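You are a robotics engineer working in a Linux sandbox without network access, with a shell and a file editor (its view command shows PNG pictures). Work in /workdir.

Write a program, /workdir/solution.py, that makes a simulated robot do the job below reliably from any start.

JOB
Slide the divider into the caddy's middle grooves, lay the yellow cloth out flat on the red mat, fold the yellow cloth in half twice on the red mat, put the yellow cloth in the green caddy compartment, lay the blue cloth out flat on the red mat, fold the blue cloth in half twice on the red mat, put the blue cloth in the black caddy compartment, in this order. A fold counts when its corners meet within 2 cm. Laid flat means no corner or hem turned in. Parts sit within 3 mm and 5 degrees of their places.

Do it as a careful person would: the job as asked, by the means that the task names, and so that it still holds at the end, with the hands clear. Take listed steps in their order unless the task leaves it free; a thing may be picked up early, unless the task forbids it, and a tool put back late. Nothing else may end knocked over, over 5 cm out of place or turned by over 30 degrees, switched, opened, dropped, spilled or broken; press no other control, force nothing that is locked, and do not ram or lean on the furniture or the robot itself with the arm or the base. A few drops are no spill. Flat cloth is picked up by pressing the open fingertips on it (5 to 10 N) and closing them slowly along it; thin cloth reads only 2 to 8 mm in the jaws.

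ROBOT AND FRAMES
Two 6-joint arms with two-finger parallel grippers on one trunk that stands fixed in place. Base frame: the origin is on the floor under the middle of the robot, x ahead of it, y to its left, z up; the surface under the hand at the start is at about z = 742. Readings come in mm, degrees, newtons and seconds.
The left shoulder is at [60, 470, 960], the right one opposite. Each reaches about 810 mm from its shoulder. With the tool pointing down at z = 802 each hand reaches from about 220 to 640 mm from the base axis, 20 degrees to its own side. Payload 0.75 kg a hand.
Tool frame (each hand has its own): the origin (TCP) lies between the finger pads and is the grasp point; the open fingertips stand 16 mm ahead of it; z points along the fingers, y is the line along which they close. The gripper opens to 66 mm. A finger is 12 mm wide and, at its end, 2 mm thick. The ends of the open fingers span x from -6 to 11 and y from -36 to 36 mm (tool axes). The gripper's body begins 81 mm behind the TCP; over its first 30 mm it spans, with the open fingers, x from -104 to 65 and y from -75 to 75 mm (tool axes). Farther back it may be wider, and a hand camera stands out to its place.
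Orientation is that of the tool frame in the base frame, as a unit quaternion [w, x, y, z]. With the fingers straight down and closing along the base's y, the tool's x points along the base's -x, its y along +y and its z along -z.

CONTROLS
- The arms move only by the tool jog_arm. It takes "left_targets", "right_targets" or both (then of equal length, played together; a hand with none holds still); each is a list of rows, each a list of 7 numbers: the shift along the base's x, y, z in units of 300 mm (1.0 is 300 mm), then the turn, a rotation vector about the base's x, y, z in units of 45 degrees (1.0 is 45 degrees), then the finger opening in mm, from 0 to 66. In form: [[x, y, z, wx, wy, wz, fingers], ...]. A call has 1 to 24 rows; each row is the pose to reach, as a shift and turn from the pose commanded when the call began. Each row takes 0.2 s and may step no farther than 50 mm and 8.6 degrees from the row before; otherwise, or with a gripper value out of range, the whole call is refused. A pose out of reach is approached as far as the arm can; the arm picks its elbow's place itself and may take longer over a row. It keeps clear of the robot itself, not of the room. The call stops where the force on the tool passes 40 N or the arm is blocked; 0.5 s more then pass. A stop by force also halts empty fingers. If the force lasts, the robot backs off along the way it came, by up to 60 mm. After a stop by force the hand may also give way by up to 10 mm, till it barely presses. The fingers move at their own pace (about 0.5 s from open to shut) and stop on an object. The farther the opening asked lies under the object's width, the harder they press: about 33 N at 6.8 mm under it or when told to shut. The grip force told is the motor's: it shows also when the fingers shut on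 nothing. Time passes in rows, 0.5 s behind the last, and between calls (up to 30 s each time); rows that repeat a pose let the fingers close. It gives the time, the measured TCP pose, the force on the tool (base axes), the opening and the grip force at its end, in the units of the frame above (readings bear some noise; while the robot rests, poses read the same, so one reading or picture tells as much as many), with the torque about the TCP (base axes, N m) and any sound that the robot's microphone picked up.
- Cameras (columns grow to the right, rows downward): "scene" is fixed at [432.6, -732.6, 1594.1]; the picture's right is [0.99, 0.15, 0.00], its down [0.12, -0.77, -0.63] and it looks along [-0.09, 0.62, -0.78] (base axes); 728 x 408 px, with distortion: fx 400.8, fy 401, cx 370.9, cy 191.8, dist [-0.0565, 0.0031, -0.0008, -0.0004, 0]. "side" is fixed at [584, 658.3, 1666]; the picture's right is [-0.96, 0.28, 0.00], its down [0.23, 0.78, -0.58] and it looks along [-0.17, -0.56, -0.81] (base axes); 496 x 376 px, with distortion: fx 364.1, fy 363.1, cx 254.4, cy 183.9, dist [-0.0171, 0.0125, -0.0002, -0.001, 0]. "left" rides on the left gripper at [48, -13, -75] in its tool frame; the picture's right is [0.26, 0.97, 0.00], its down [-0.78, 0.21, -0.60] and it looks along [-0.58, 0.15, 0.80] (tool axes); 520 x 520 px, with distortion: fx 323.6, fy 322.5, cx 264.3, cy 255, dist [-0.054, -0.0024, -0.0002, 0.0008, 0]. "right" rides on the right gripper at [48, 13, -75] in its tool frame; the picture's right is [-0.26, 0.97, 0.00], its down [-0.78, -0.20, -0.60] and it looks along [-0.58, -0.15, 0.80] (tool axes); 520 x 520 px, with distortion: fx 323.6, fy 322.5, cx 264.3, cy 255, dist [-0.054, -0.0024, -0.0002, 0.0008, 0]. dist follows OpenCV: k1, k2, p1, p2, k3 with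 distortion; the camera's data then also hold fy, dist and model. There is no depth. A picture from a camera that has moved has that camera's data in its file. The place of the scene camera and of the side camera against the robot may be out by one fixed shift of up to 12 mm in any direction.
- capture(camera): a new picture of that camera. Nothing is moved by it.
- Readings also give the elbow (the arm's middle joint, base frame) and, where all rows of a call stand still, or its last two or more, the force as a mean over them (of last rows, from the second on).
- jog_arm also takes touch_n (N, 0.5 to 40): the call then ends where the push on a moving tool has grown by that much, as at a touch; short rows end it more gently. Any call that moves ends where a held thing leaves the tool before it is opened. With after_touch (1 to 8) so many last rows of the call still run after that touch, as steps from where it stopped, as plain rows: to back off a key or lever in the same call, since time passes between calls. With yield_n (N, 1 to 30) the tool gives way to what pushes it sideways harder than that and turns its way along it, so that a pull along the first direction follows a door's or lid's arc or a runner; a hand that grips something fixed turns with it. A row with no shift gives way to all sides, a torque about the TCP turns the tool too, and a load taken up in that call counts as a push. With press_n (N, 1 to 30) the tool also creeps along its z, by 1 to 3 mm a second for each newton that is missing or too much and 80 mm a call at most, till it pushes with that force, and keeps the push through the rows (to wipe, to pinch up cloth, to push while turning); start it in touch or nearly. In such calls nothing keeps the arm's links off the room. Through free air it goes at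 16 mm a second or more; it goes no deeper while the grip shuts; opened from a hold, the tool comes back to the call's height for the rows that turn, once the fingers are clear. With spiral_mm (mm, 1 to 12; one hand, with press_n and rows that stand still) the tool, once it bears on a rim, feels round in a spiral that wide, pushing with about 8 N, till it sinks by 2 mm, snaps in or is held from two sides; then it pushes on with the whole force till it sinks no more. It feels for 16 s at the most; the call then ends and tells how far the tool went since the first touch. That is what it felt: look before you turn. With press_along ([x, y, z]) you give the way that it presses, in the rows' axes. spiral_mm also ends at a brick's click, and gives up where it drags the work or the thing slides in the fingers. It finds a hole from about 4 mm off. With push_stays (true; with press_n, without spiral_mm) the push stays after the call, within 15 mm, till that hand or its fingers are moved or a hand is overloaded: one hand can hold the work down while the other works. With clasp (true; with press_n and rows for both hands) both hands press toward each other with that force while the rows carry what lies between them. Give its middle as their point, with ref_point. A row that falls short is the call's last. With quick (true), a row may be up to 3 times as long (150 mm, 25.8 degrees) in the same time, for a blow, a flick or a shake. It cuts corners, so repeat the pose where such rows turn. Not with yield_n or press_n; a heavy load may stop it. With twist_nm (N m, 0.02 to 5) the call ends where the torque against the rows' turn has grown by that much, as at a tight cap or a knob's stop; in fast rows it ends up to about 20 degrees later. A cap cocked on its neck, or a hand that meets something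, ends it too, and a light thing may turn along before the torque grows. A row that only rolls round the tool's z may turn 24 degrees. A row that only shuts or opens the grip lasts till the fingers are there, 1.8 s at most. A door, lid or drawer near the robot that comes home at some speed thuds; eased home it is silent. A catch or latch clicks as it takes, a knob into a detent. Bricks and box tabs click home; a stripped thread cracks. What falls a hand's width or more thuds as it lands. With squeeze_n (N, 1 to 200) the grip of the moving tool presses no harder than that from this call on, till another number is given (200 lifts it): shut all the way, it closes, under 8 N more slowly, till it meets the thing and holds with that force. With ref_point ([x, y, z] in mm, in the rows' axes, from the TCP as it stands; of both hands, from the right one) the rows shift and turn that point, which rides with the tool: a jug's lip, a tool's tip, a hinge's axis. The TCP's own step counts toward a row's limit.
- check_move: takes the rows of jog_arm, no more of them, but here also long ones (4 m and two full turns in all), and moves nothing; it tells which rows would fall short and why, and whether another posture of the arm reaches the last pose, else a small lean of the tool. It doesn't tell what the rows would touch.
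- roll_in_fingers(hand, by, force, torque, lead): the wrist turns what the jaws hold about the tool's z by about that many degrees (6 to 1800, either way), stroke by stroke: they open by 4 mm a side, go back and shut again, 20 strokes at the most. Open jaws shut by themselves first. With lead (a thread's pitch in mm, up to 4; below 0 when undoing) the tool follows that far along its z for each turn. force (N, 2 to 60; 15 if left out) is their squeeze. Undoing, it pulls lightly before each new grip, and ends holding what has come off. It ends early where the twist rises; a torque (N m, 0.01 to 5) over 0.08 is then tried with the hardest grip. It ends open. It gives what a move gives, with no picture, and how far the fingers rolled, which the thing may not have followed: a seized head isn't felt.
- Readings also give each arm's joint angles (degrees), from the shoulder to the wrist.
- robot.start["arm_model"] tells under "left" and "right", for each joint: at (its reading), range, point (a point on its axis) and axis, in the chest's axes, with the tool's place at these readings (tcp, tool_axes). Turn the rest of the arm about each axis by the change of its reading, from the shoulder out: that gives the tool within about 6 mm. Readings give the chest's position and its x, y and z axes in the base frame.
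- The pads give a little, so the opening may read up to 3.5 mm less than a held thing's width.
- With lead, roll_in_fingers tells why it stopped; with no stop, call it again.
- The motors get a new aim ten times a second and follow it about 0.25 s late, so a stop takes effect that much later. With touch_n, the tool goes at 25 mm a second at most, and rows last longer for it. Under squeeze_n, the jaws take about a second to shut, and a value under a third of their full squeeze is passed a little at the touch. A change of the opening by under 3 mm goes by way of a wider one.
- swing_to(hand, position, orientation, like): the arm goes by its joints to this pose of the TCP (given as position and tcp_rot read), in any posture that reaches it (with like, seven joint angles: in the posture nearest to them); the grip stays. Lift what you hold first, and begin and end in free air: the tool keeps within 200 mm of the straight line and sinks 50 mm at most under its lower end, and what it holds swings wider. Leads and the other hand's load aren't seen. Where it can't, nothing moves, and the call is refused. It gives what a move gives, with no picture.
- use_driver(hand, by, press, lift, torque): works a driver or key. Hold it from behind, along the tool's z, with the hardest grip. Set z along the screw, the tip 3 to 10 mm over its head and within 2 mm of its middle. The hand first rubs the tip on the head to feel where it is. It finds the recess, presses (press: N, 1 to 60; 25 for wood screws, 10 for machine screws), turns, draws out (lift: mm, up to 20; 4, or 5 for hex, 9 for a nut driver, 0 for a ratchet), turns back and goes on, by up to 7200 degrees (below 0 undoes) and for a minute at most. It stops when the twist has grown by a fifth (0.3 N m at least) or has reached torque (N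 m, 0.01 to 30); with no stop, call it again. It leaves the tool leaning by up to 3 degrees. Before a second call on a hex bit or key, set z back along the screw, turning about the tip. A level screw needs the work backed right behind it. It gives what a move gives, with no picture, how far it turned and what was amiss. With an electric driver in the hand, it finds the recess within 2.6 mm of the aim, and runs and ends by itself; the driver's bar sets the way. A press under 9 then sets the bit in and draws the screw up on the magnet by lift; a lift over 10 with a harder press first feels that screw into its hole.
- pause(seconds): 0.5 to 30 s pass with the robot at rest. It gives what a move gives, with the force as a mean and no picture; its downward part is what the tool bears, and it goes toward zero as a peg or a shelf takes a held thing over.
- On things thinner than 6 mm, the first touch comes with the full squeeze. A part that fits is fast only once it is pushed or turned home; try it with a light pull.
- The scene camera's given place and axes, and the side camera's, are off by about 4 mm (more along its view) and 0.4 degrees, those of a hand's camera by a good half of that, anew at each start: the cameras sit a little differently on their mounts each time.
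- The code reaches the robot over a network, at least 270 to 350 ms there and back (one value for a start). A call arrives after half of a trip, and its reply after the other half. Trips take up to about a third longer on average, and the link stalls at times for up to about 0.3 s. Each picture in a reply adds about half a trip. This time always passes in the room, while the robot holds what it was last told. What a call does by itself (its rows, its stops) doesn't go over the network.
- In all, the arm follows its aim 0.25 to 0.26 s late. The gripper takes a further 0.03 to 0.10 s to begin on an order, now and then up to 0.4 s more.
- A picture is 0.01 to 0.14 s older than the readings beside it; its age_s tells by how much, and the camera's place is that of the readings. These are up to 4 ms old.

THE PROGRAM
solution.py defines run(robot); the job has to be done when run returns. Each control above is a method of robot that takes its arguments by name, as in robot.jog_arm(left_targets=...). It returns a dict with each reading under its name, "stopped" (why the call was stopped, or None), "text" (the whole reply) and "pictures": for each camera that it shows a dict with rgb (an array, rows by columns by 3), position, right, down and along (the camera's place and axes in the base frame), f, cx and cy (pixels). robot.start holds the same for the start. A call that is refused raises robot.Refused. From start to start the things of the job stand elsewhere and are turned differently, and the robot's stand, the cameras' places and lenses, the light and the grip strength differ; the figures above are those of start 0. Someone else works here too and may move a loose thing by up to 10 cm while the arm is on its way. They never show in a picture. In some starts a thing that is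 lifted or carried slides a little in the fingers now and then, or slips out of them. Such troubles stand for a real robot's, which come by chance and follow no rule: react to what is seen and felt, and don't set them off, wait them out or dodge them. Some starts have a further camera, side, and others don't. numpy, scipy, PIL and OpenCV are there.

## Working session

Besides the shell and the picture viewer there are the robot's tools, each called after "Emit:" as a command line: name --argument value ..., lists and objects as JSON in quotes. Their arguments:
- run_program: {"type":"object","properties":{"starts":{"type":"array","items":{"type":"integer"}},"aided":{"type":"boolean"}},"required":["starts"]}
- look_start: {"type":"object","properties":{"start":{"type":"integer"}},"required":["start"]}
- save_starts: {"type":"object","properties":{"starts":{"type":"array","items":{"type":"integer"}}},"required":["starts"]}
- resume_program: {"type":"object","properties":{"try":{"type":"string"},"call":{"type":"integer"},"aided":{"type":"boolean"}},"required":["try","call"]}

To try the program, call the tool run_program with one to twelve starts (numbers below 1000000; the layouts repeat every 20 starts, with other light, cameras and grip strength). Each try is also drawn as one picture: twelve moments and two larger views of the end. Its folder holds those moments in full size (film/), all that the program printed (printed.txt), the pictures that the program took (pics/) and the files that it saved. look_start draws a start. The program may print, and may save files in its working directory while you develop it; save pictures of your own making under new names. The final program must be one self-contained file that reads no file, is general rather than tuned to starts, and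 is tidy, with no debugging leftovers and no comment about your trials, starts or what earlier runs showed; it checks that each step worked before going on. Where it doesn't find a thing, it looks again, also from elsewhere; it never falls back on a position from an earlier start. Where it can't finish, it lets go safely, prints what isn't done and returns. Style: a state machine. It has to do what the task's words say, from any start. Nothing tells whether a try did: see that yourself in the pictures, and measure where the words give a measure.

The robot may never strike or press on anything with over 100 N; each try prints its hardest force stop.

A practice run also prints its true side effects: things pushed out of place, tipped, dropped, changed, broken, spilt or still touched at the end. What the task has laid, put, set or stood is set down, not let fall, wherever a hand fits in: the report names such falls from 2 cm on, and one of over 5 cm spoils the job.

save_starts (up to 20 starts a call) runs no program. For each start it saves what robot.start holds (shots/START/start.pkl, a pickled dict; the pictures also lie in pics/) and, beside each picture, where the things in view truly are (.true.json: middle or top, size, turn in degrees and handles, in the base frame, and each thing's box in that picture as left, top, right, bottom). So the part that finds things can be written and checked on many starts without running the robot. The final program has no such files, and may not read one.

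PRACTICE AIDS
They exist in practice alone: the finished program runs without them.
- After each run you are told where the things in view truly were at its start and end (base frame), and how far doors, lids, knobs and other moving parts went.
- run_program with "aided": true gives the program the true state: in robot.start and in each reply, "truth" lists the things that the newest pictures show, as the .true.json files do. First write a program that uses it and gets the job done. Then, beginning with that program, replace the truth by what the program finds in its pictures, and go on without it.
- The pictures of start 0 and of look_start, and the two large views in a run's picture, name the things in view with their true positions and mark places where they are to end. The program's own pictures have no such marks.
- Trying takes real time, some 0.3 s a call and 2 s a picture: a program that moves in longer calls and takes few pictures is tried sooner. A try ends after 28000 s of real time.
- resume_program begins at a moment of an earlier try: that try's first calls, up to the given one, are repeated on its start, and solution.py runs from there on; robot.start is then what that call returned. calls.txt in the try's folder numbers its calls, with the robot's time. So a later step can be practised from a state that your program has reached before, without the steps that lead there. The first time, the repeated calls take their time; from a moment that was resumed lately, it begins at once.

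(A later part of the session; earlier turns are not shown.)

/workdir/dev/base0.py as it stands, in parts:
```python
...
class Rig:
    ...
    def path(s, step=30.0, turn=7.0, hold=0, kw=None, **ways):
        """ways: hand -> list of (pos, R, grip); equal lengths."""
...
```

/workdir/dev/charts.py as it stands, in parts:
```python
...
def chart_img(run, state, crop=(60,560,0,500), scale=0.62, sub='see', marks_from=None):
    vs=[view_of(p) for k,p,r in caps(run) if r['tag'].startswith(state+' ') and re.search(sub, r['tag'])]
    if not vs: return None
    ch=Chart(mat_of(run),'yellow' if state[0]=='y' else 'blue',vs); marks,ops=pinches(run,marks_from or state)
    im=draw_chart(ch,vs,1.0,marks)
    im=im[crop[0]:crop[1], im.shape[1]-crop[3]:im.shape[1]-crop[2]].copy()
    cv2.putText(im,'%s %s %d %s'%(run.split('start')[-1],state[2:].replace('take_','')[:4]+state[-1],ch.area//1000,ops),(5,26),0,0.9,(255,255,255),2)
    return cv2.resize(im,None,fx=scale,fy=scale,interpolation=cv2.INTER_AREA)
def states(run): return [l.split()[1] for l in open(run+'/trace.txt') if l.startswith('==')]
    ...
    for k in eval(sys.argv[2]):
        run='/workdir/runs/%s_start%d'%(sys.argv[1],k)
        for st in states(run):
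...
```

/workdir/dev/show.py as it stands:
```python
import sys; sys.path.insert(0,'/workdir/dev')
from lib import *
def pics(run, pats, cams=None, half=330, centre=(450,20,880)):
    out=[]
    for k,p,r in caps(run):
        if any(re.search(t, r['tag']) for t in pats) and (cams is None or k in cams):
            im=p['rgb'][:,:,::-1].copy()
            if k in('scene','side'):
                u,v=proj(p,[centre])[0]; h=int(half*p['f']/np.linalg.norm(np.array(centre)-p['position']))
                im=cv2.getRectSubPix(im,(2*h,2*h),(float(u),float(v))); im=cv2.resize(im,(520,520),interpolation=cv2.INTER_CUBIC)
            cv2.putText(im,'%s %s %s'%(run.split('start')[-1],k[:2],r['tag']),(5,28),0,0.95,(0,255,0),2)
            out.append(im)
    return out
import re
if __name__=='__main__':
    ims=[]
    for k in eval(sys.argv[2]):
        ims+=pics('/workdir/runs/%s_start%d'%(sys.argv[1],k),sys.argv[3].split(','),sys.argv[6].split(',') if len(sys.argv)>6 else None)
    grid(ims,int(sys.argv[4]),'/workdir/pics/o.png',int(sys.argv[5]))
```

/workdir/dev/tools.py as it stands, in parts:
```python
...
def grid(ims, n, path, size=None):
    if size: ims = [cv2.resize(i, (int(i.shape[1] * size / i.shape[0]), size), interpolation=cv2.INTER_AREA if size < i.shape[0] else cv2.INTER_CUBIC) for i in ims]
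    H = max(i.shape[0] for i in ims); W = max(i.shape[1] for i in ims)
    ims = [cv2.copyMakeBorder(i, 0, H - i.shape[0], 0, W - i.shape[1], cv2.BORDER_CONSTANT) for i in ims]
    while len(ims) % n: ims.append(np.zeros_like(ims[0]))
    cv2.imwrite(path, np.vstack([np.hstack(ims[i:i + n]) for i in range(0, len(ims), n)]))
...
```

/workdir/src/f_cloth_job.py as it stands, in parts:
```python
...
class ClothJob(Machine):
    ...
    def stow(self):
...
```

View /workdir/pics/o.png

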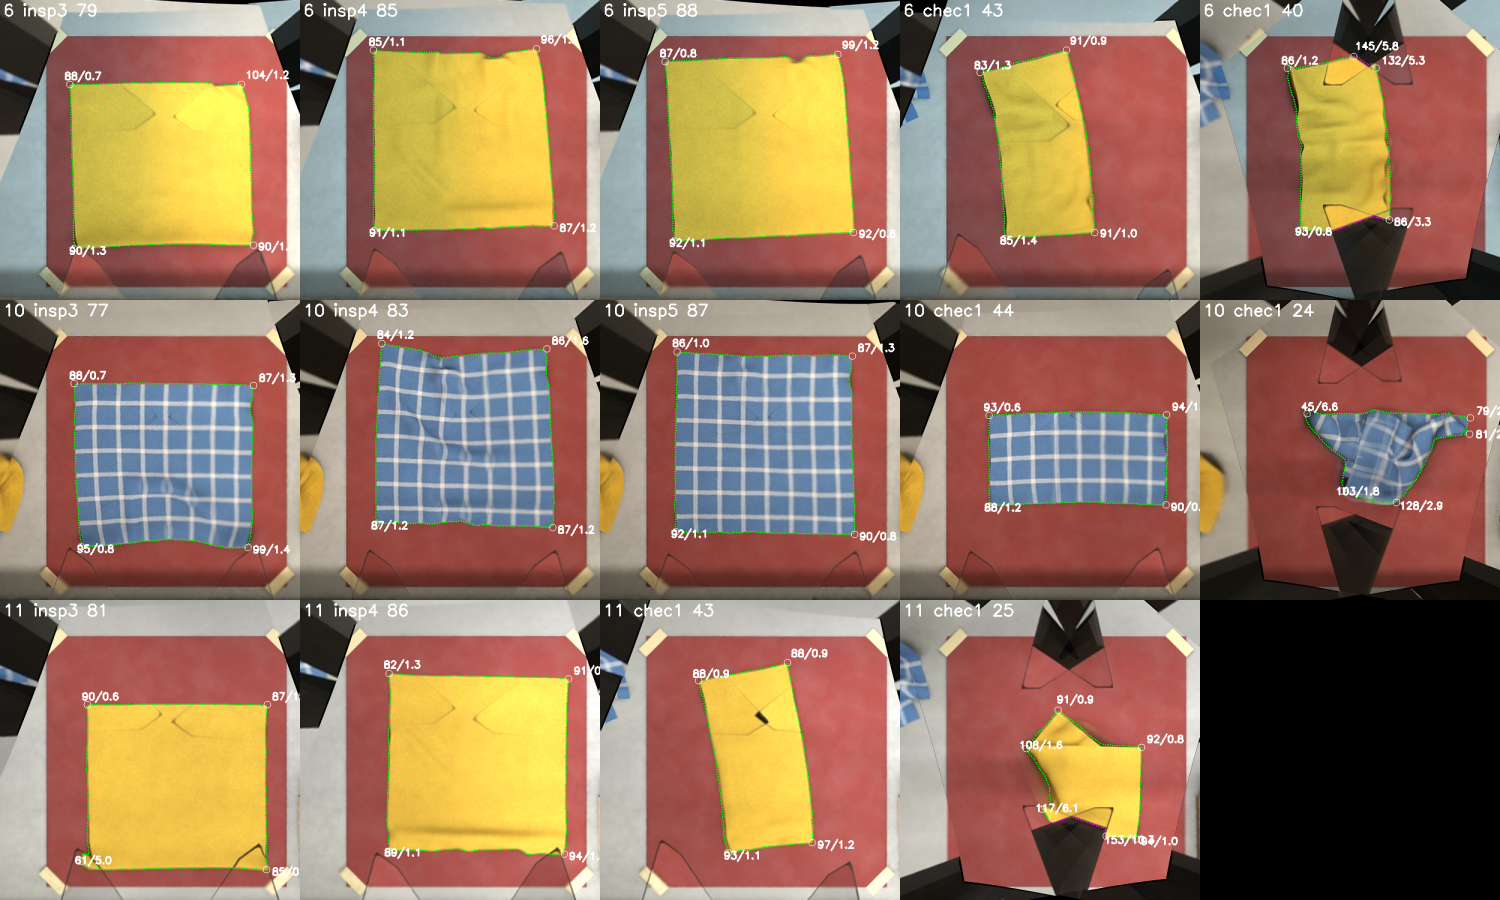

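```bash
cd /workdir && for k in 6 11 10; do echo "--- $k"; grep variant runs/011_start$k/trace.txt; grep -E "fold_once|fold_twice|stow" runs/011_start$k/trace.txt | cut -c1-260; done; cd dev; python3 show.py 011 "[11,6]" "fold_twice" 6 330
```

```text
--- 6
variant yellow {'op': 48, 'tilt': 20, 'gap': 40, 'one': False, 'stow': 0, 'diag': True, 'bisect': False, 'sweep': (3.0, 5)}
variant yellow {'op': 48, 'tilt': 20, 'gap': 40, 'one': False, 'stow': 0, 'diag': True, 'bisect': False, 'sweep': (3.0, 5)}
== y:inspect5 -> fold_once t=211 real=1066 88k [301 295 293 301] m7 r7
#103 y:fold_once1 fold t=214.9 n8   | l tip[425.1 140.7 848.3] aim[423.4 139.9 842.6] yaw-88 lean[0. 1.] F[ 1. -0.  2.] o47.6 g0 | r tip[ 438.  -135.6  845.8] aim[ 434.4 -133.7  842.6] yaw93 lean[ 1. -1.] F[1. 1. 4.] o47.9 g0
#106 y:fold_once1 fold.pinch.touch_down t=218.2 n3   | l tip[423.7 140.  762.6] aim[423.4 139.9 762.7] yaw-88 lean[0. 0.] F[-0.  0.  2.] o47.6 g0 | r tip[ 433.7 -135.6  763.6] aim[ 434.4 -133.7  762.6] yaw92 lean[ 0. -0.] F[1. 0. 2.] o47.9 g0
#107 y:fold_once1 fold.pinch.touch_down t=219.6 n2   | l tip[421.6 140.3 743. ] aim[423.3 139.6 743.7] yaw-88 lean[-0.  0.] F[-2.  4.  4.] o47.5 g0 | r tip[ 431.6 -135.   742.2] aim[ 434.8 -132.2  743.6] yaw92 lean[-0. -0.] F[-5. -6.  6.] o47.4 g0
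#108 y:fold_once1 fold.pinch t=226.9 n8   | l tip[423.9 139.  742.6] aim[421.6 140.3 743. ] yaw-87 lean[-0.  0.] F[-4.  4. 10.] o2.4 g11 | r tip[ 434.9 -132.5  741.7] aim[ 431.6 -135.   742.2] yaw92 lean[0. 0.] F[-3. -5.  9.] o2.5 g13
#109 y:fold_once1 fold.pinch t=228.7 n3   | l tip[424.1 139.  742.6] aim[423.9 139.  742.6] yaw-87 lean[-0.  0.] F[-4.  5. 11.] o1.6 g33 | r tip[ 435.  -132.4  741.7] aim[ 434.9 -132.5  741.7] yaw92 lean[0. 0.] F[-3. -5. 10.] o2.1 g33
#110 y:fold_once1 fold.lay t=234.2 n23   | l tip[579.6 -74.1 904.2] aim[577.7 -76.3 919. ] yaw-173 lean[ 33. -36.] F[-2.  2.  1.] o1.6 g33 | r tip[ 319.4 -109.8  904.6] aim[ 318.7 -111.7  916.6] yaw8 lean[-0. -2.] F[ 5.  7. -1.] o1.9 g33
#113 y:fold_once1 fold.lay t=239.6 n17   | l tip[546.4 118.  744.9] aim[554.9 118.9 752.6] yaw-172 lean[  1. -20.] F[10. -5. -4.] o1.5 g33 | r tip[289.9  74.6 750.6] aim[291.4  80.8 749.1] yaw8 lean[11. -1.] F[ -4. -13.   2.] o1.9 g33
#117 y:fold_once1 fold.let_go.let_go t=243.5 n6   | l tip[542.7 144.4 814. ] aim[543.1 147.2 816.8] yaw-172 lean[  1. -20.] F[ 1. -0. -4.] o39.6 g0 | r tip[281.5  88.  803.2] aim[280.3  89.2 823.9] yaw8 lean[12.  1.] F[ 1.  0. -4.] o40.0 g0
== y:fold_once1 -> check_once t=244 real=1240 
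== y:check_once1 -> fold_twice t=249 real=1251 43k [151 309 146 280] m10 r9
#123 y:fold_twice1 fold t=257.4 n24   | l tip[406.8 167.6 939.8] aim[410.2 169.7 930.4] yaw37 lean[-0. -9.] F[ 2. -2.  2.] o52.7 g0 | r tip[ 436.1 -128.3  944.5] aim[ 437.3 -124.1  932.5] yaw-23 lean[-5.  8.] F[1. 0. 2.] o53.2 g0
#124 y:fold_twice1 fold t=261.1 n12   | l tip[415.9  98.2 841.4] aim[418.6  94.  842.6] yaw100 lean[  3. -15.] F[-5.  4. -0.] o48.0 g0 | r tip[435.4 -33.  837. ] aim[438.7 -28.5 842.5] yaw-81 lean[-3. 15.] F[-7. -8.  0.] o48.7 g0
#127 y:fold_twice1 fold.pinch.touch_down t=264.4 n3   | l tip[419.6  89.2 767.1] aim[418.6  93.9 762.7] yaw99 lean[  3. -16.] F[ 0. -1.  2.] o48.0 g0 | r tip[439.1 -25.6 769. ] aim[438.6 -28.5 762.5] yaw-81 lean[-2. 17.] F[0. 1. 2.] o48.7 g0
#128 y:fold_twice1 fold.pinch.touch_down t=266.1 n3   | l tip[418.7  97.3 744.6] aim[418.   97.  743.7] yaw99 lean[  3. -17.] F[-1.  0.  4.] o48.0 g0 | r tip[437.9 -28.9 744.2] aim[438.3 -30.5 743.5] yaw-81 lean[-2. 16.] F[-2. -0.  4.] o45.6 g0
#129 y:fold_twice1 fold.pinch t=273.4 n8   | l tip[414.5  93.  743.6] aim[418.7  97.3 744.6] yaw99 lean[  2. -17.] F[-7.  4. 10.] o0.0 g26 | r tip[440.5 -27.4 743.6] aim[437.9 -28.9 744.2] yaw-81 lean[-2. 17.] F[-4. -4. 10.] o2.6 g5
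#130 y:fold_twice1 fold.pinch t=275.1 n3   | r tip[441.  -27.3 743.5] aim[440.5 -27.4 743.6] yaw-81 lean[-2. 17.] F[-6. -7. 10.] o1.5 g33
#134 y:fold_twice1 fold.let_go.let_go t=279.4 n6   | l tip[415.  111.1 800.6] aim[412.5 106.2 816.3] yaw99 lean[  2. -16.] F[ 5. -5. -2.] o47.5 g0 | r tip[437.8 -41.5 793.3] aim[442.8 -40.3 816.1] yaw-81 lean[-4. 16.] F[ 6.  7. -2.] o48.4 g0
== y:fold_twice1 -> check_twice t=279 real=1348 
--- 11
variant yellow {'op': 62, 'tilt': 20, 'gap': 22, 'one': False, 'stow': 2, 'diag': False, 'bisect': False, 'sweep': (3.0, 3)}
variant yellow {'op': 62, 'tilt': 20, 'gap': 22, 'one': False, 'stow': 2, 'diag': False, 'bisect': False, 'sweep': (3.0, 3)}
== y:inspect4 -> fold_once t=171 real=722 86k [298 291 295 290] m4 r4
#84 y:fold_once1 fold t=175.2 n8   | l tip[440.2 158.4 857.9] aim[442.3 156.6 842. ] yaw-92 lean[2. 1.] F[0. 0. 2.] o62.5 g0 | r tip[ 433.9 -119.5  847.6] aim[ 435.9 -117.   842.8] yaw89 lean[ 1. -0.] F[2. 1. 2.] o62.6 g0
#87 y:fold_once1 fold.pinch.touch_down t=178.5 n3   | l tip[442.4 156.5 760.2] aim[442.4 156.7 762.1] yaw-91 lean[0. 0.] F[-0.  0.  3.] o62.5 g0 | r tip[ 435.1 -115.6  762.6] aim[ 435.9 -117.1  762.8] yaw89 lean[ 0. -0.] F[ 1. -1.  1.] o62.6 g0
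#88 y:fold_once1 fold.pinch.touch_down t=179.8 n2   | l tip[441.6 156.6 744.3] aim[442.2 156.  743.1] yaw-91 lean[0. 0.] F[ 0. -1.  2.] o62.5 g0 | r tip[ 433.5 -116.4  744.3] aim[ 436.4 -117.9  743.8] yaw89 lean[-0. -0.] F[-1.  0.  2.] o62.6 g0
#89 y:fold_once1 fold.pinch t=187.2 n8   | l tip[442.6 156.6 743.9] aim[441.6 156.6 744.3] yaw-91 lean[0. 0.] F[-3.  2. 10.] o2.0 g21 | r tip[ 435.4 -114.5  743.3] aim[ 433.5 -116.4  744.3] yaw89 lean[0. 0.] F[-5. -4.  9.] o2.1 g12
#90 y:fold_once1 fold.pinch t=190.1 n3   | r tip[ 436.2 -113.7  743.5] aim[ 435.4 -114.5  743.3] yaw89 lean[0. 0.] F[2. 4. 2.] o2.2 g28
#91 y:fold_once1 fold.lay t=195.9 n24   | l tip[593.1 -76.3 906.1] aim[592.8 -77.4 921.9] yaw-175 lean[ 38. -41.] F[-2.  1.  1.] o1.9 g21 | r tip[ 339.3 -116.1  901.2] aim[ 337.5 -111.7  916.8] yaw8 lean[-1. -2.] F[ 6.  7. -0.] o2.2 g28
#94 y:fold_once1 fold.lay t=202.0 n20   | l tip[572.6 117.3 757. ] aim[573.2 119.2 751.7] yaw-171 lean[  3. -20.] F[ 3. -2.  2.] o1.9 g20 | r tip[309.   79.1 759.9] aim[308.8  82.  755. ] yaw9 lean[14.  4.] F[-1. -2.  3.] o1.9 g28
#98 y:fold_once1 fold.let_go.let_go t=206.1 n6   | l tip[563.3 148.1 806.4] aim[568.1 147.4 823.9] yaw-171 lean[  2. -19.] F[ 4. -2. -4.] o21.9 g0 | r tip[296.2  83.6 806.2] aim[296.2  89.3 826.4] yaw9 lean[14.  3.] F[ 0.  0. -4.] o22.0 g0
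== y:fold_once1 -> check_once t=206 real=858 
== y:check_once1 -> fold_twice t=212 real=925 43k [150 300 149 290] m9 r7
#104 y:fold_twice1 fold t=219.6 n24   | l tip[433.3 198.9 945.6] aim[435.5 196.7 933.8] yaw30 lean[-1. -7.] F[ 3. -1.  2.] o63.8 g0 | r tip[453.  -98.9 937.4] aim[455.7 -98.  936.1] yaw-19 lean[-4.  9.] F[1. 2. 4.] o63.8 g0
#105 y:fold_twice1 fold t=223.2 n13   | l tip[432.8 116.2 843.5] aim[437.4 112.2 841.8] yaw99 lean[  3. -14.] F[-5.  5.  1.] o63.8 g0 | r tip[454.3 -15.9 836. ] aim[455.5 -12.6 842.8] yaw-82 lean[-2. 15.] F[-6. -7. -0.] o63.8 g0
#108 y:fold_twice1 fold.pinch.touch_down t=226.3 n3   | l tip[440.9 108.4 764.8] aim[437.4 112.3 762. ] yaw99 lean[  3. -16.] F[ 1. -1.  2.] o63.8 g0 | r tip[456.4 -11.6 768.6] aim[455.6 -12.7 762.7] yaw-82 lean[-2. 17.] F[1. 1. 3.] o63.8 g0
#109 y:fold_twice1 fold.pinch.touch_down t=228.4 n3   | l tip[436.2 111.8 745.2] aim[434.9 114.3 743. ] yaw98 lean[  3. -16.] F[-2.  0.  8.] o64.2 g0 | r tip[454.  -13.5 745.5] aim[454.9 -13.4 743.7] yaw-82 lean[-3. 16.] F[-9. -8.  5.] o65.0 g0
#110 y:fold_twice1 fold.pinch t=232.5 n8   | l tip[435.8 109.6 745.6] aim[436.2 111.8 745.2] yaw99 lean[  3. -17.] F[-4.  2. 11.] o8.7 g21 | r tip[456.8  -9.5 745.4] aim[454.  -13.5 745.5] yaw-82 lean[-2. 17.] F[-5. -5.  9.] o1.9 g28
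#111 y:fold_twice1 fold.lay t=235.7 n11   | l tip[541.   50.6 901.2] aim[544.3  48.1 916.6] yaw88 lean[  7. -24.] F[-10.   5.  -0.] o3.0 g4 | r tip[542.3 -69.  889.5] aim[544.5 -68.  917.3] yaw-92 lean[ 6. 24.] F[15.  9. -0.] o1.9 g28
#114 y:fold_twice1 fold.lay t=239.9 n11   | l tip[353.   52.1 752.5] aim[352.2  48.9 752.8] yaw88 lean[ 21. -18.] F[ 4. -6. -4.] o3.1 g6 | r tip[350.1 -72.5 764.2] aim[350.8 -68.7 753.1] yaw-91 lean[21. 18.] F[ 5.  7. -4.] o1.9 g28
#118 y:fold_twice1 fold.let_go.let_go t=248.6 n6   | l tip[329.3  65.7 820. ] aim[325.5  66.3 822.1] yaw89 lean[ 21. -18.] F[ 4. -5. -5.] o22.1 g0 | r tip[326.  -86.9 822.9] aim[320.8 -86.6 822.7] yaw-92 lean[22. 18.] F[ 4.  6. -3.] o21.4 g0
== y:fold_twice1 -> check_twice t=249 real=1095 
== y:check_twice1 -> stow t=258 real=1108 25k [196 173 165 148] m38 r27
#125 y:stow1  t=261.6 n6   | l tip[ 457.2  243.9 1012.8] aim[ 453.5  243.6 1023.8] yaw-127 lean[-2.  0.] F[ 1. -1. -2.] o65.3 g0 | r tip[368.3 -35.5 845.3] aim[365.8 -30.9 842.8] yaw61 lean[ 1. -1.] F[-4. -5.  0.] o65.9 g0
#126 y:stow1 pinch.touch_down t=263.1 n3   | r tip[369.2 -31.5 767.5] aim[365.9 -30.9 762.8] yaw60 lean[1. 0.] F[1. 1. 2.] o65.9 g0
#127 y:stow1 pinch.touch_down t=264.6 n3   | r tip[363.5 -32.2 744.3] aim[363.5 -30.4 743.8] yaw60 lean[-0. -0.] F[-2. -6.  6.] o66.0 g0
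#128 y:stow1 pinch t=271.9 n8   | r tip[362.7 -28.6 743.9] aim[363.5 -32.2 744.3] yaw60 lean[-0.  0.] F[-2. -5.  8.] o2.2 g8
#129 y:stow1 pinch t=274.4 n3   | r tip[362.6 -28.7 744.2] aim[362.7 -28.6 743.9] yaw60 lean[-0.  0.] F[-2. -3.  1.] o1.9 g28
#130 y:stow1  t=278.9 n18   | r tip[ 335.3 -422.6  946.6] aim[ 337.6 -428.5  951.8] yaw0 lean[-0. -0.] F[4. 2. 0.] o1.9 g28
#133 y:stow1  t=283.5 n12   | r tip[ 332.9 -320.8  761.4] aim[ 337.1 -311.8  758.8] yaw-0 lean[ 0. -0.] F[-3. -3.  2.] o1.9 g28
#136 y:stow1 let_go.let_go t=287.2 n6   | r tip[ 331.6 -321.4  823.1] aim[ 332.7 -320.8  830.8] yaw-1 lean[-1. -1.] F[-0. -1. -3.] o66.0 g0
== y:stow1 -> check_stowed t=287 real=1234 
#138 y:check_stowed1  t=291.3 n13   | r tip[ 335.7 -432.9  899.8] aim[ 337.3 -441.5  899.8] yaw90 lean[-3.  2.] F[-1. -0. -5.] o66.0 g0
== y:check_stowed1 -> done t=291 real=1239 
--- 10
variant blue {'op': 48, 'tilt': 20, 'gap': 22, 'one': True, 'stow': 2, 'diag': True, 'bisect': False, 'sweep': (3.0, 3)}
variant blue {'op': 48, 'tilt': 20, 'gap': 22, 'one': True, 'stow': 2, 'diag': True, 'bisect': False, 'sweep': (3.0, 3)}
== b:inspect5 -> fold_once t=187 real=790 87k [301 297 288 295] m4 r3
#93 b:fold_once1 fold t=191.4 n8   | l tip[438.8 144.5 847. ] aim[435.5 141.8 842.4] yaw-91 lean[1. 0.] F[ 1. -0.  2.] o48.0 g0 | r tip[ 435.3 -131.1  846.5] aim[ 433.9 -128.9  842.6] yaw90 lean[ 1. -0.] F[1. 0. 2.] o47.6 g0
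#96 b:fold_once1 fold.pinch.touch_down t=194.7 n3   | l tip[435.8 144.3 763.5] aim[435.4 141.8 762.5] yaw-91 lean[0. 0.] F[1. 1. 1.] o48.0 g0 | r tip[ 431.8 -130.2  761.3] aim[ 433.9 -129.   762.6] yaw90 lean[-0. -0.] F[0. 1. 2.] o47.6 g0
#97 b:fold_once1 fold.pinch.touch_down t=196.0 n2   | l tip[433.3 143.3 743.6] aim[435.4 140.  743.5] yaw-90 lean[-1.  0.] F[-7.  8. 10.] o47.6 g0 | r tip[ 432.2 -129.9  743.7] aim[ 435.2 -127.9  743.6] yaw90 lean[-1. -1.] F[-7. -7.  6.] o47.4 g0
#98 b:fold_once1 fold.pinch t=203.3 n8   | l tip[436.  140.  743.4] aim[433.3 143.3 743.6] yaw-90 lean[ 0. -0.] F[-5.  5.  9.] o1.8 g13 | r tip[ 436.5 -128.4  743.4] aim[ 432.2 -129.9  743.7] yaw89 lean[-0. -0.] F[-6. -6. 10.] o2.0 g14
#99 b:fold_once1 fold.pinch t=205.0 n3   | l tip[436.  139.8 743.5] aim[436.  140.  743.4] yaw-90 lean[ 0. -0.] F[-2.  2.  9.] o1.5 g33 | r tip[ 437.  -128.   743.5] aim[ 436.5 -128.4  743.4] yaw90 lean[-0. -0.] F[-3. -4.  9.] o2.1 g33
#100 b:fold_once1 fold.lay t=208.0 n10   | l tip[541.7 109.  907.1] aim[545.2 112.4 916. ] yaw-91 lean[ 7. -6.] F[-4.  1.  0.] o1.5 g33 | r tip[ 543.9 -149.3  905. ] aim[ 545.1 -149.4  916.3] yaw89 lean[1. 1.] F[-12.  -8.  -3.] o2.1 g32
#103 b:fold_once1 fold.lay t=212.4 n11   | l tip[349.4 118.6 750.1] aim[349.8 113.6 752.7] yaw-91 lean[20.  1.] F[ 3. -5. -4.] o1.5 g33 | r tip[ 350.5 -153.9  752.2] aim[ 350.9 -150.6  752.9] yaw90 lean[20. -0.] F[ 3.  6. -3.] o2.0 g33
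#107 b:fold_once1 fold.let_go.let_go t=216.6 n6   | l tip[321.8 119.6 820.4] aim[320.  118.3 822. ] yaw-91 lean[20.  1.] F[ 1. -1. -2.] o21.9 g0 | r tip[ 323.  -155.1  823.2] aim[ 321.7 -153.8  824.3] yaw89 lean[20. -1.] F[ 0.  1. -3.] o21.8 g0
== b:fold_once1 -> check_once t=217 real=971 
== b:check_once1 -> fold_twice t=220 real=981 44k [296 151 297 151] m7 r5
#113 b:fold_twice1  t=227.6 n19   | r tip[413.9 -21.8 841.1] aim[411.6 -16.9 842.6] yaw1 lean[-1. -3.] F[ -8. -12.  -0.] o47.6 g0
#114 b:fold_twice1 pinch.touch_down t=229.1 n3   | r tip[412.7 -14.6 767.7] aim[411.7 -17.  762.6] yaw0 lean[1. 1.] F[1. 1. 2.] o47.6 g0
#115 b:fold_twice1 pinch.touch_down t=230.7 n3   | r tip[410.  -17.8 743.9] aim[410.7 -18.5 743.6] yaw0 lean[0. 0.] F[-0. -2.  5.] o47.7 g0
#116 b:fold_twice1 pinch t=234.6 n8   | r tip[411.8 -17.5 744.3] aim[410.  -17.8 743.9] yaw0 lean[0. 0.] F[-4. -7.  9.] o2.3 g33
#117 b:fold_twice1  t=239.1 n18   | r tip[537.2 -19.5 881. ] aim[546.1 -19.6 912.8] yaw89 lean[14. 14.] F[ 6.  6. -2.] o1.5 g33
#120 b:fold_twice1  t=243.7 n12   | r tip[353.7 -24.5 763. ] aim[350.3 -20.3 752.6] yaw90 lean[1. 0.] F[ 5.  8. -3.] o1.5 g33
#123 b:fold_twice1 let_go.let_go t=247.2 n6   | r tip[339.3 -27.8 825. ] aim[339.1 -24.9 827.6] yaw90 lean[ 1. -1.] F[ 1. -0. -3.] o21.5 g0
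== b:fold_twice1 -> check_twice t=247 real=1079 
```

View /workdir/pics/o.png

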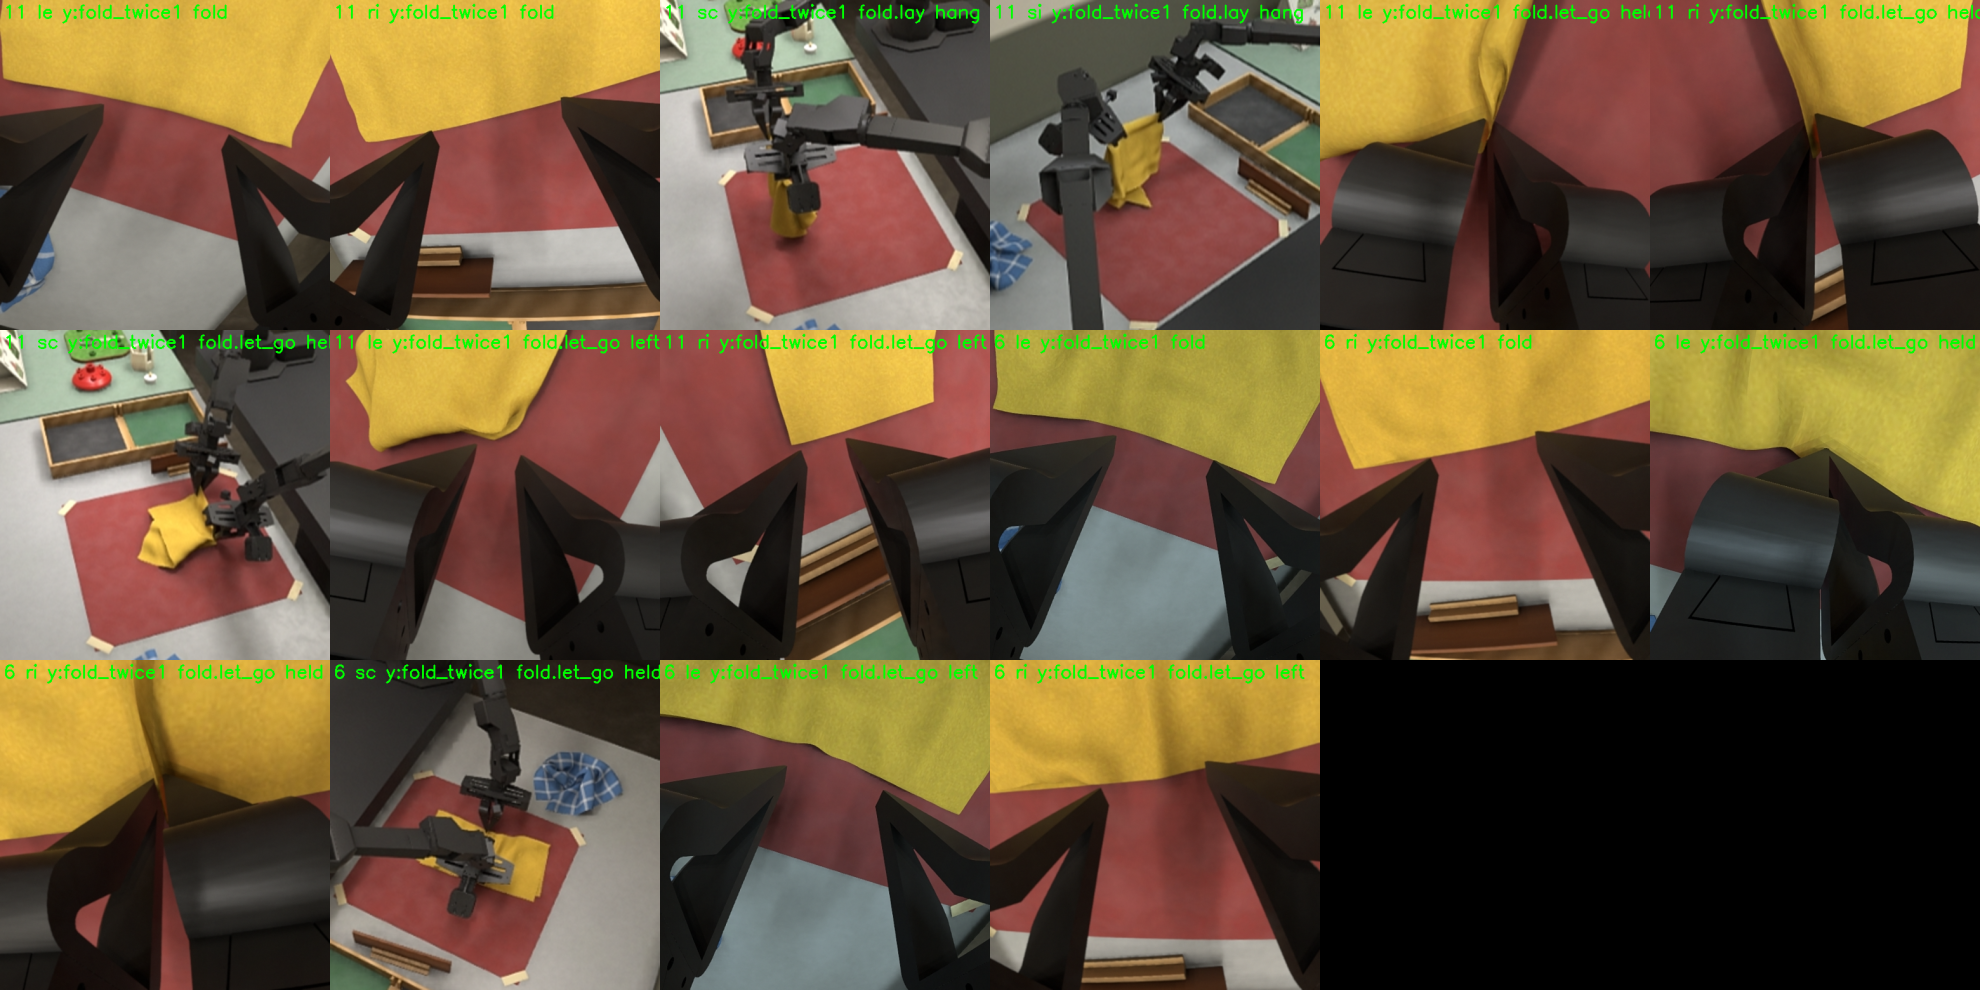

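```bash
cd /workdir/dev; python3 show.py 011 "[10,11]" "b:fold_twice,stow" 5 390
```

```text
(no output)
```

View /workdir/pics/o.png

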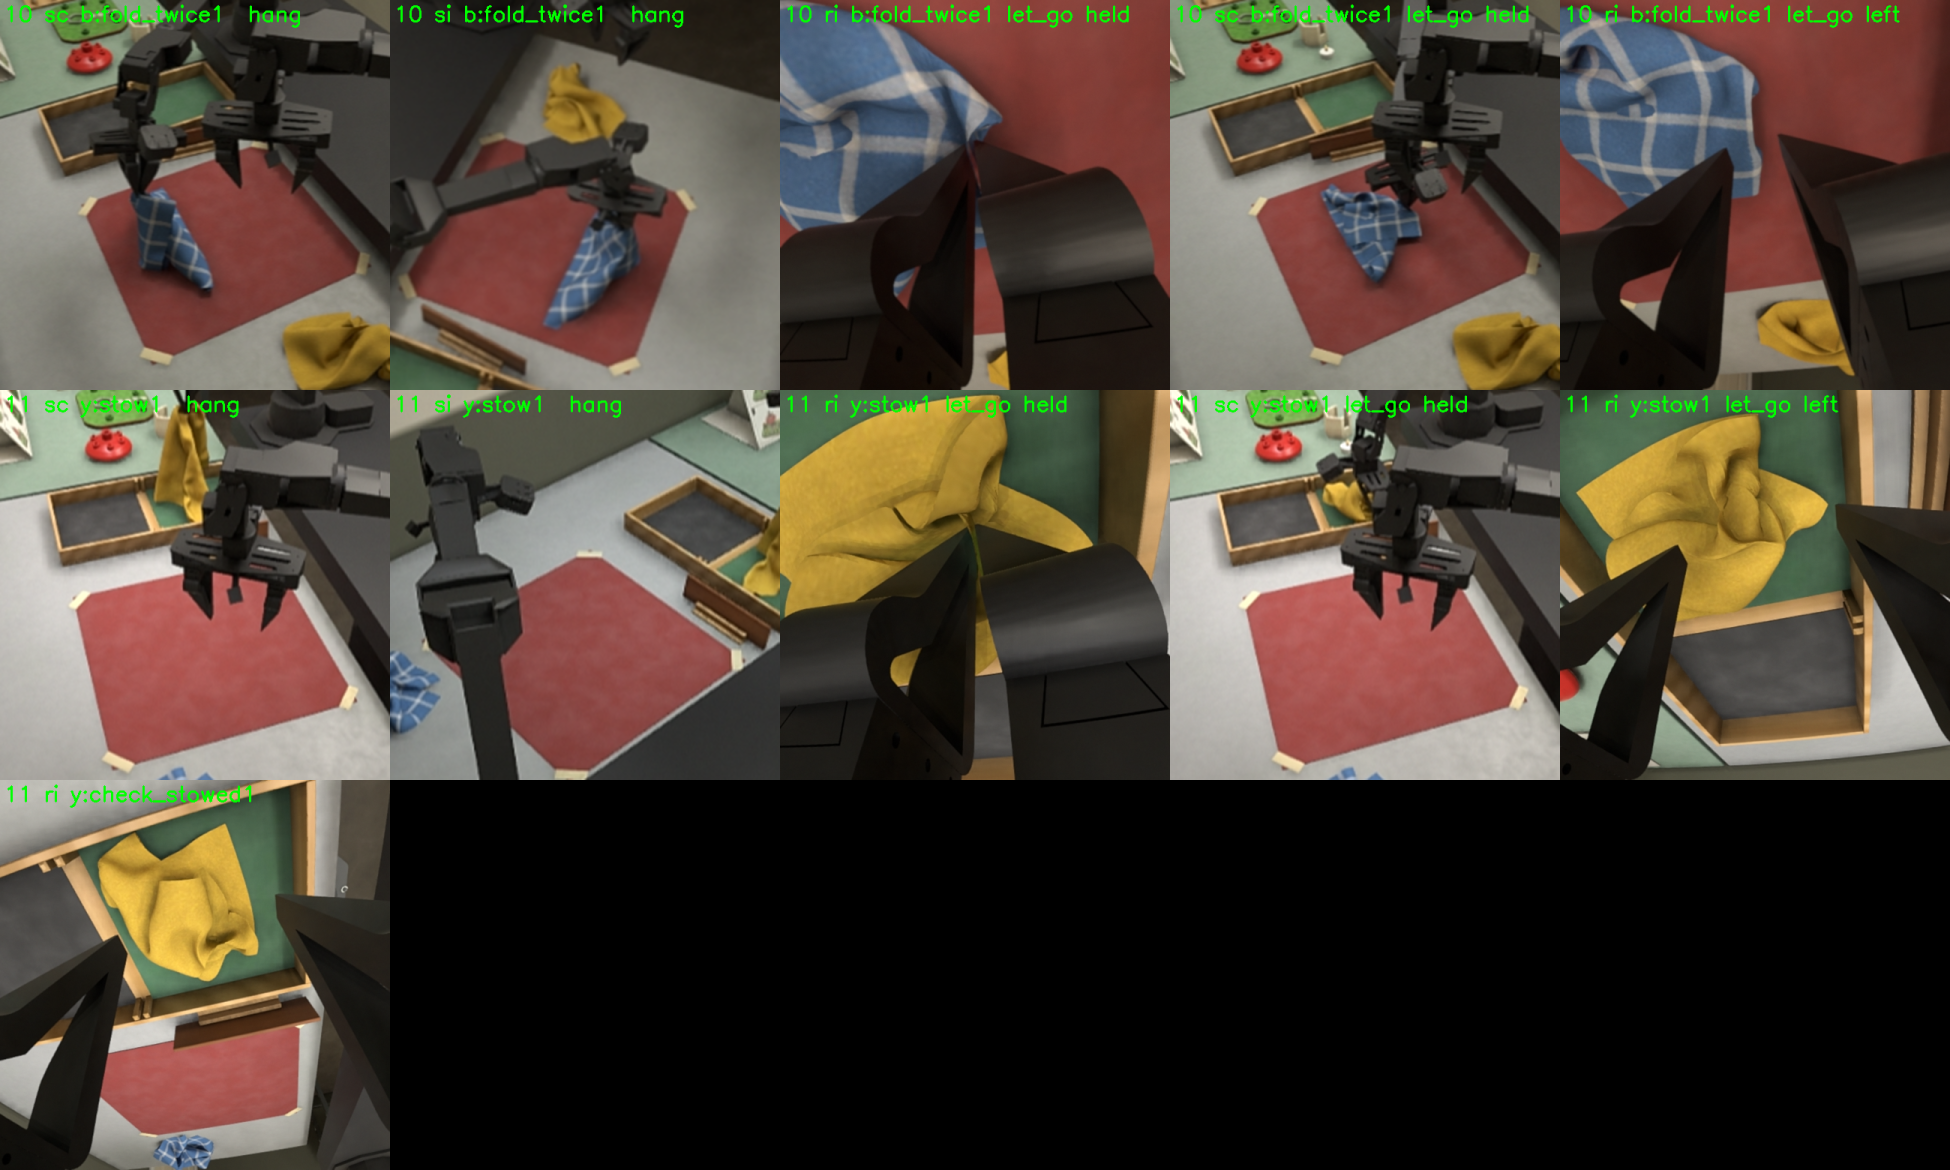

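```bash
cd /workdir
cd dev && python3 charts.py 011 "[0,1,2,3,4,5]" "tail1,neighbour1,inspect2" 6 0.6 && cp ../pics/o.png ../pics/a.png && python3 charts.py 011 "[6,7,8,9,10,11]" "tail1,neighbour1,inspect2" 6 0.6
```

```text
(no output)
```

View /workdir/pics/a.png

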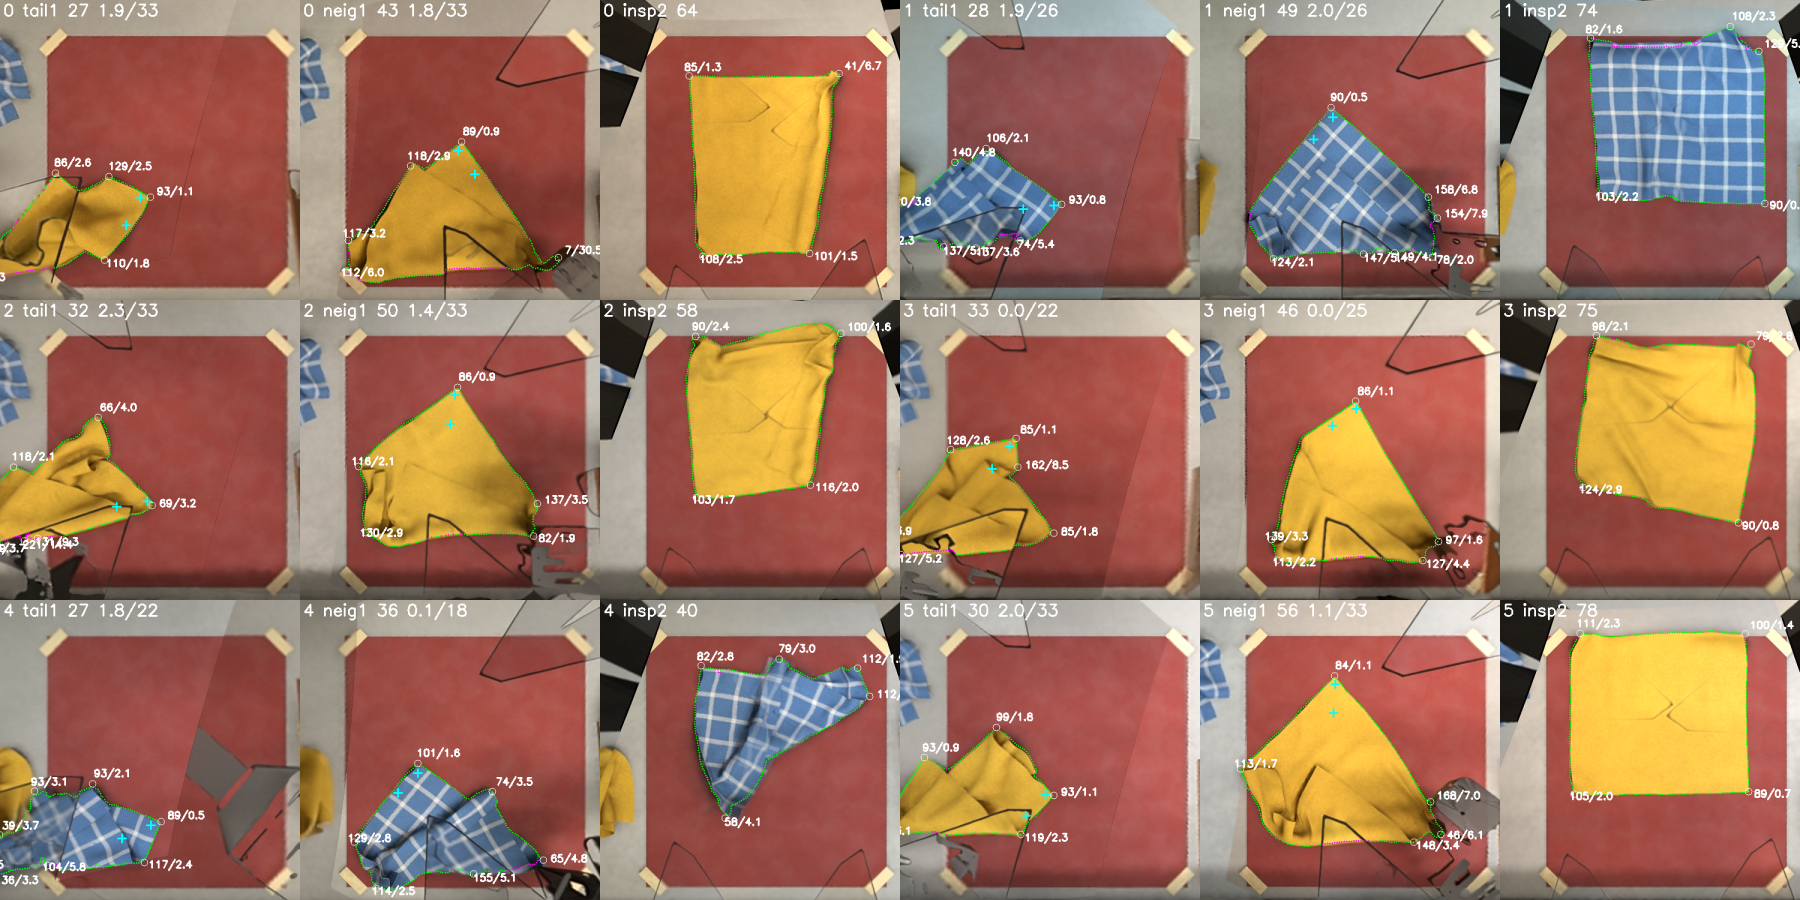

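View /workdir/pics/o.png

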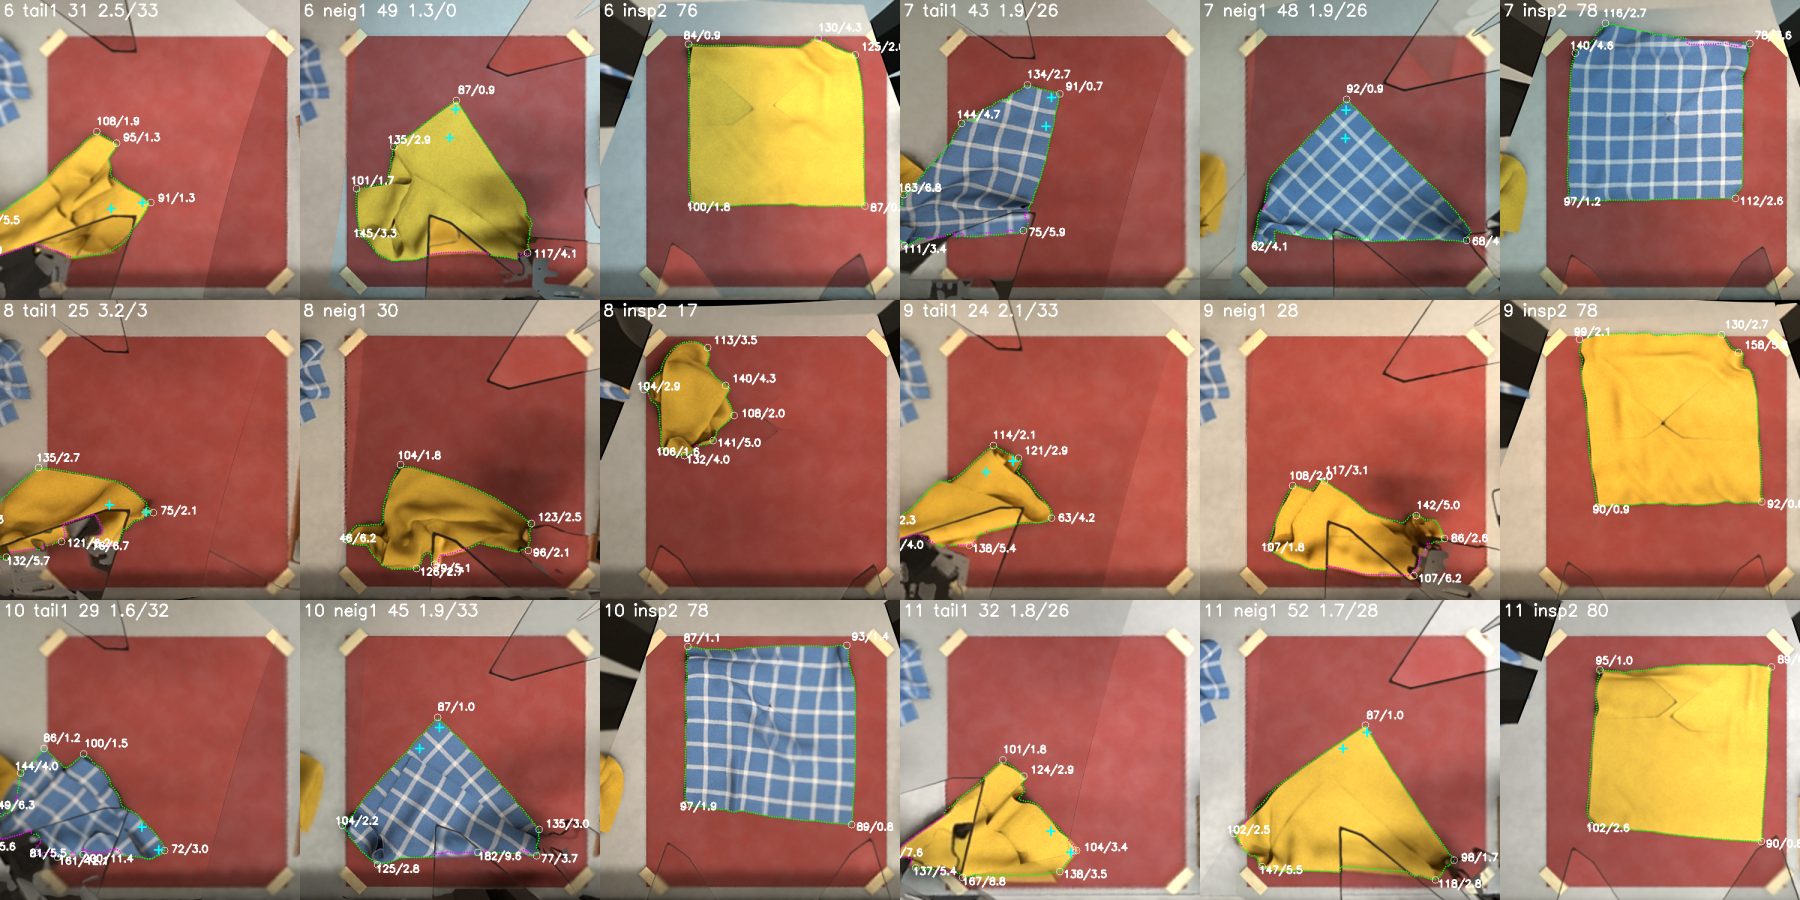

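```bash
cd /workdir/dev && cat > charts2.py <<'EOF'
import sys; sys.path.insert(0,'/workdir/dev')
from charts import *
# inspect charts with the pinch marks of the state that follows
ims=[]
for k in eval(sys.argv[2]):
    run='/workdir/runs/%s_start%d'%(sys.argv[1],k); sts=states(run)
    for i,st in enumerate(sts):
        if any(re.search(t,st) for t in sys.argv[3].split(',')):
            nxt=sts[i+1] if i+1<len(sts) else st
            im=chart_img(run,st,scale=float(sys.argv[5]),marks_from=nxt)
            if im is not None:
                cv2.putText(im,'>'+nxt[2:],(5,im.shape[0]-8),0,0.6,(255,255,255),2); ims.append(im)
grid(ims,int(sys.argv[4]),'/workdir/pics/o.png')
EOF
python3 charts2.py 011 "[5,7,1,3]" "inspect[2-9]" 7 0.56
```

```text
(no output)
```

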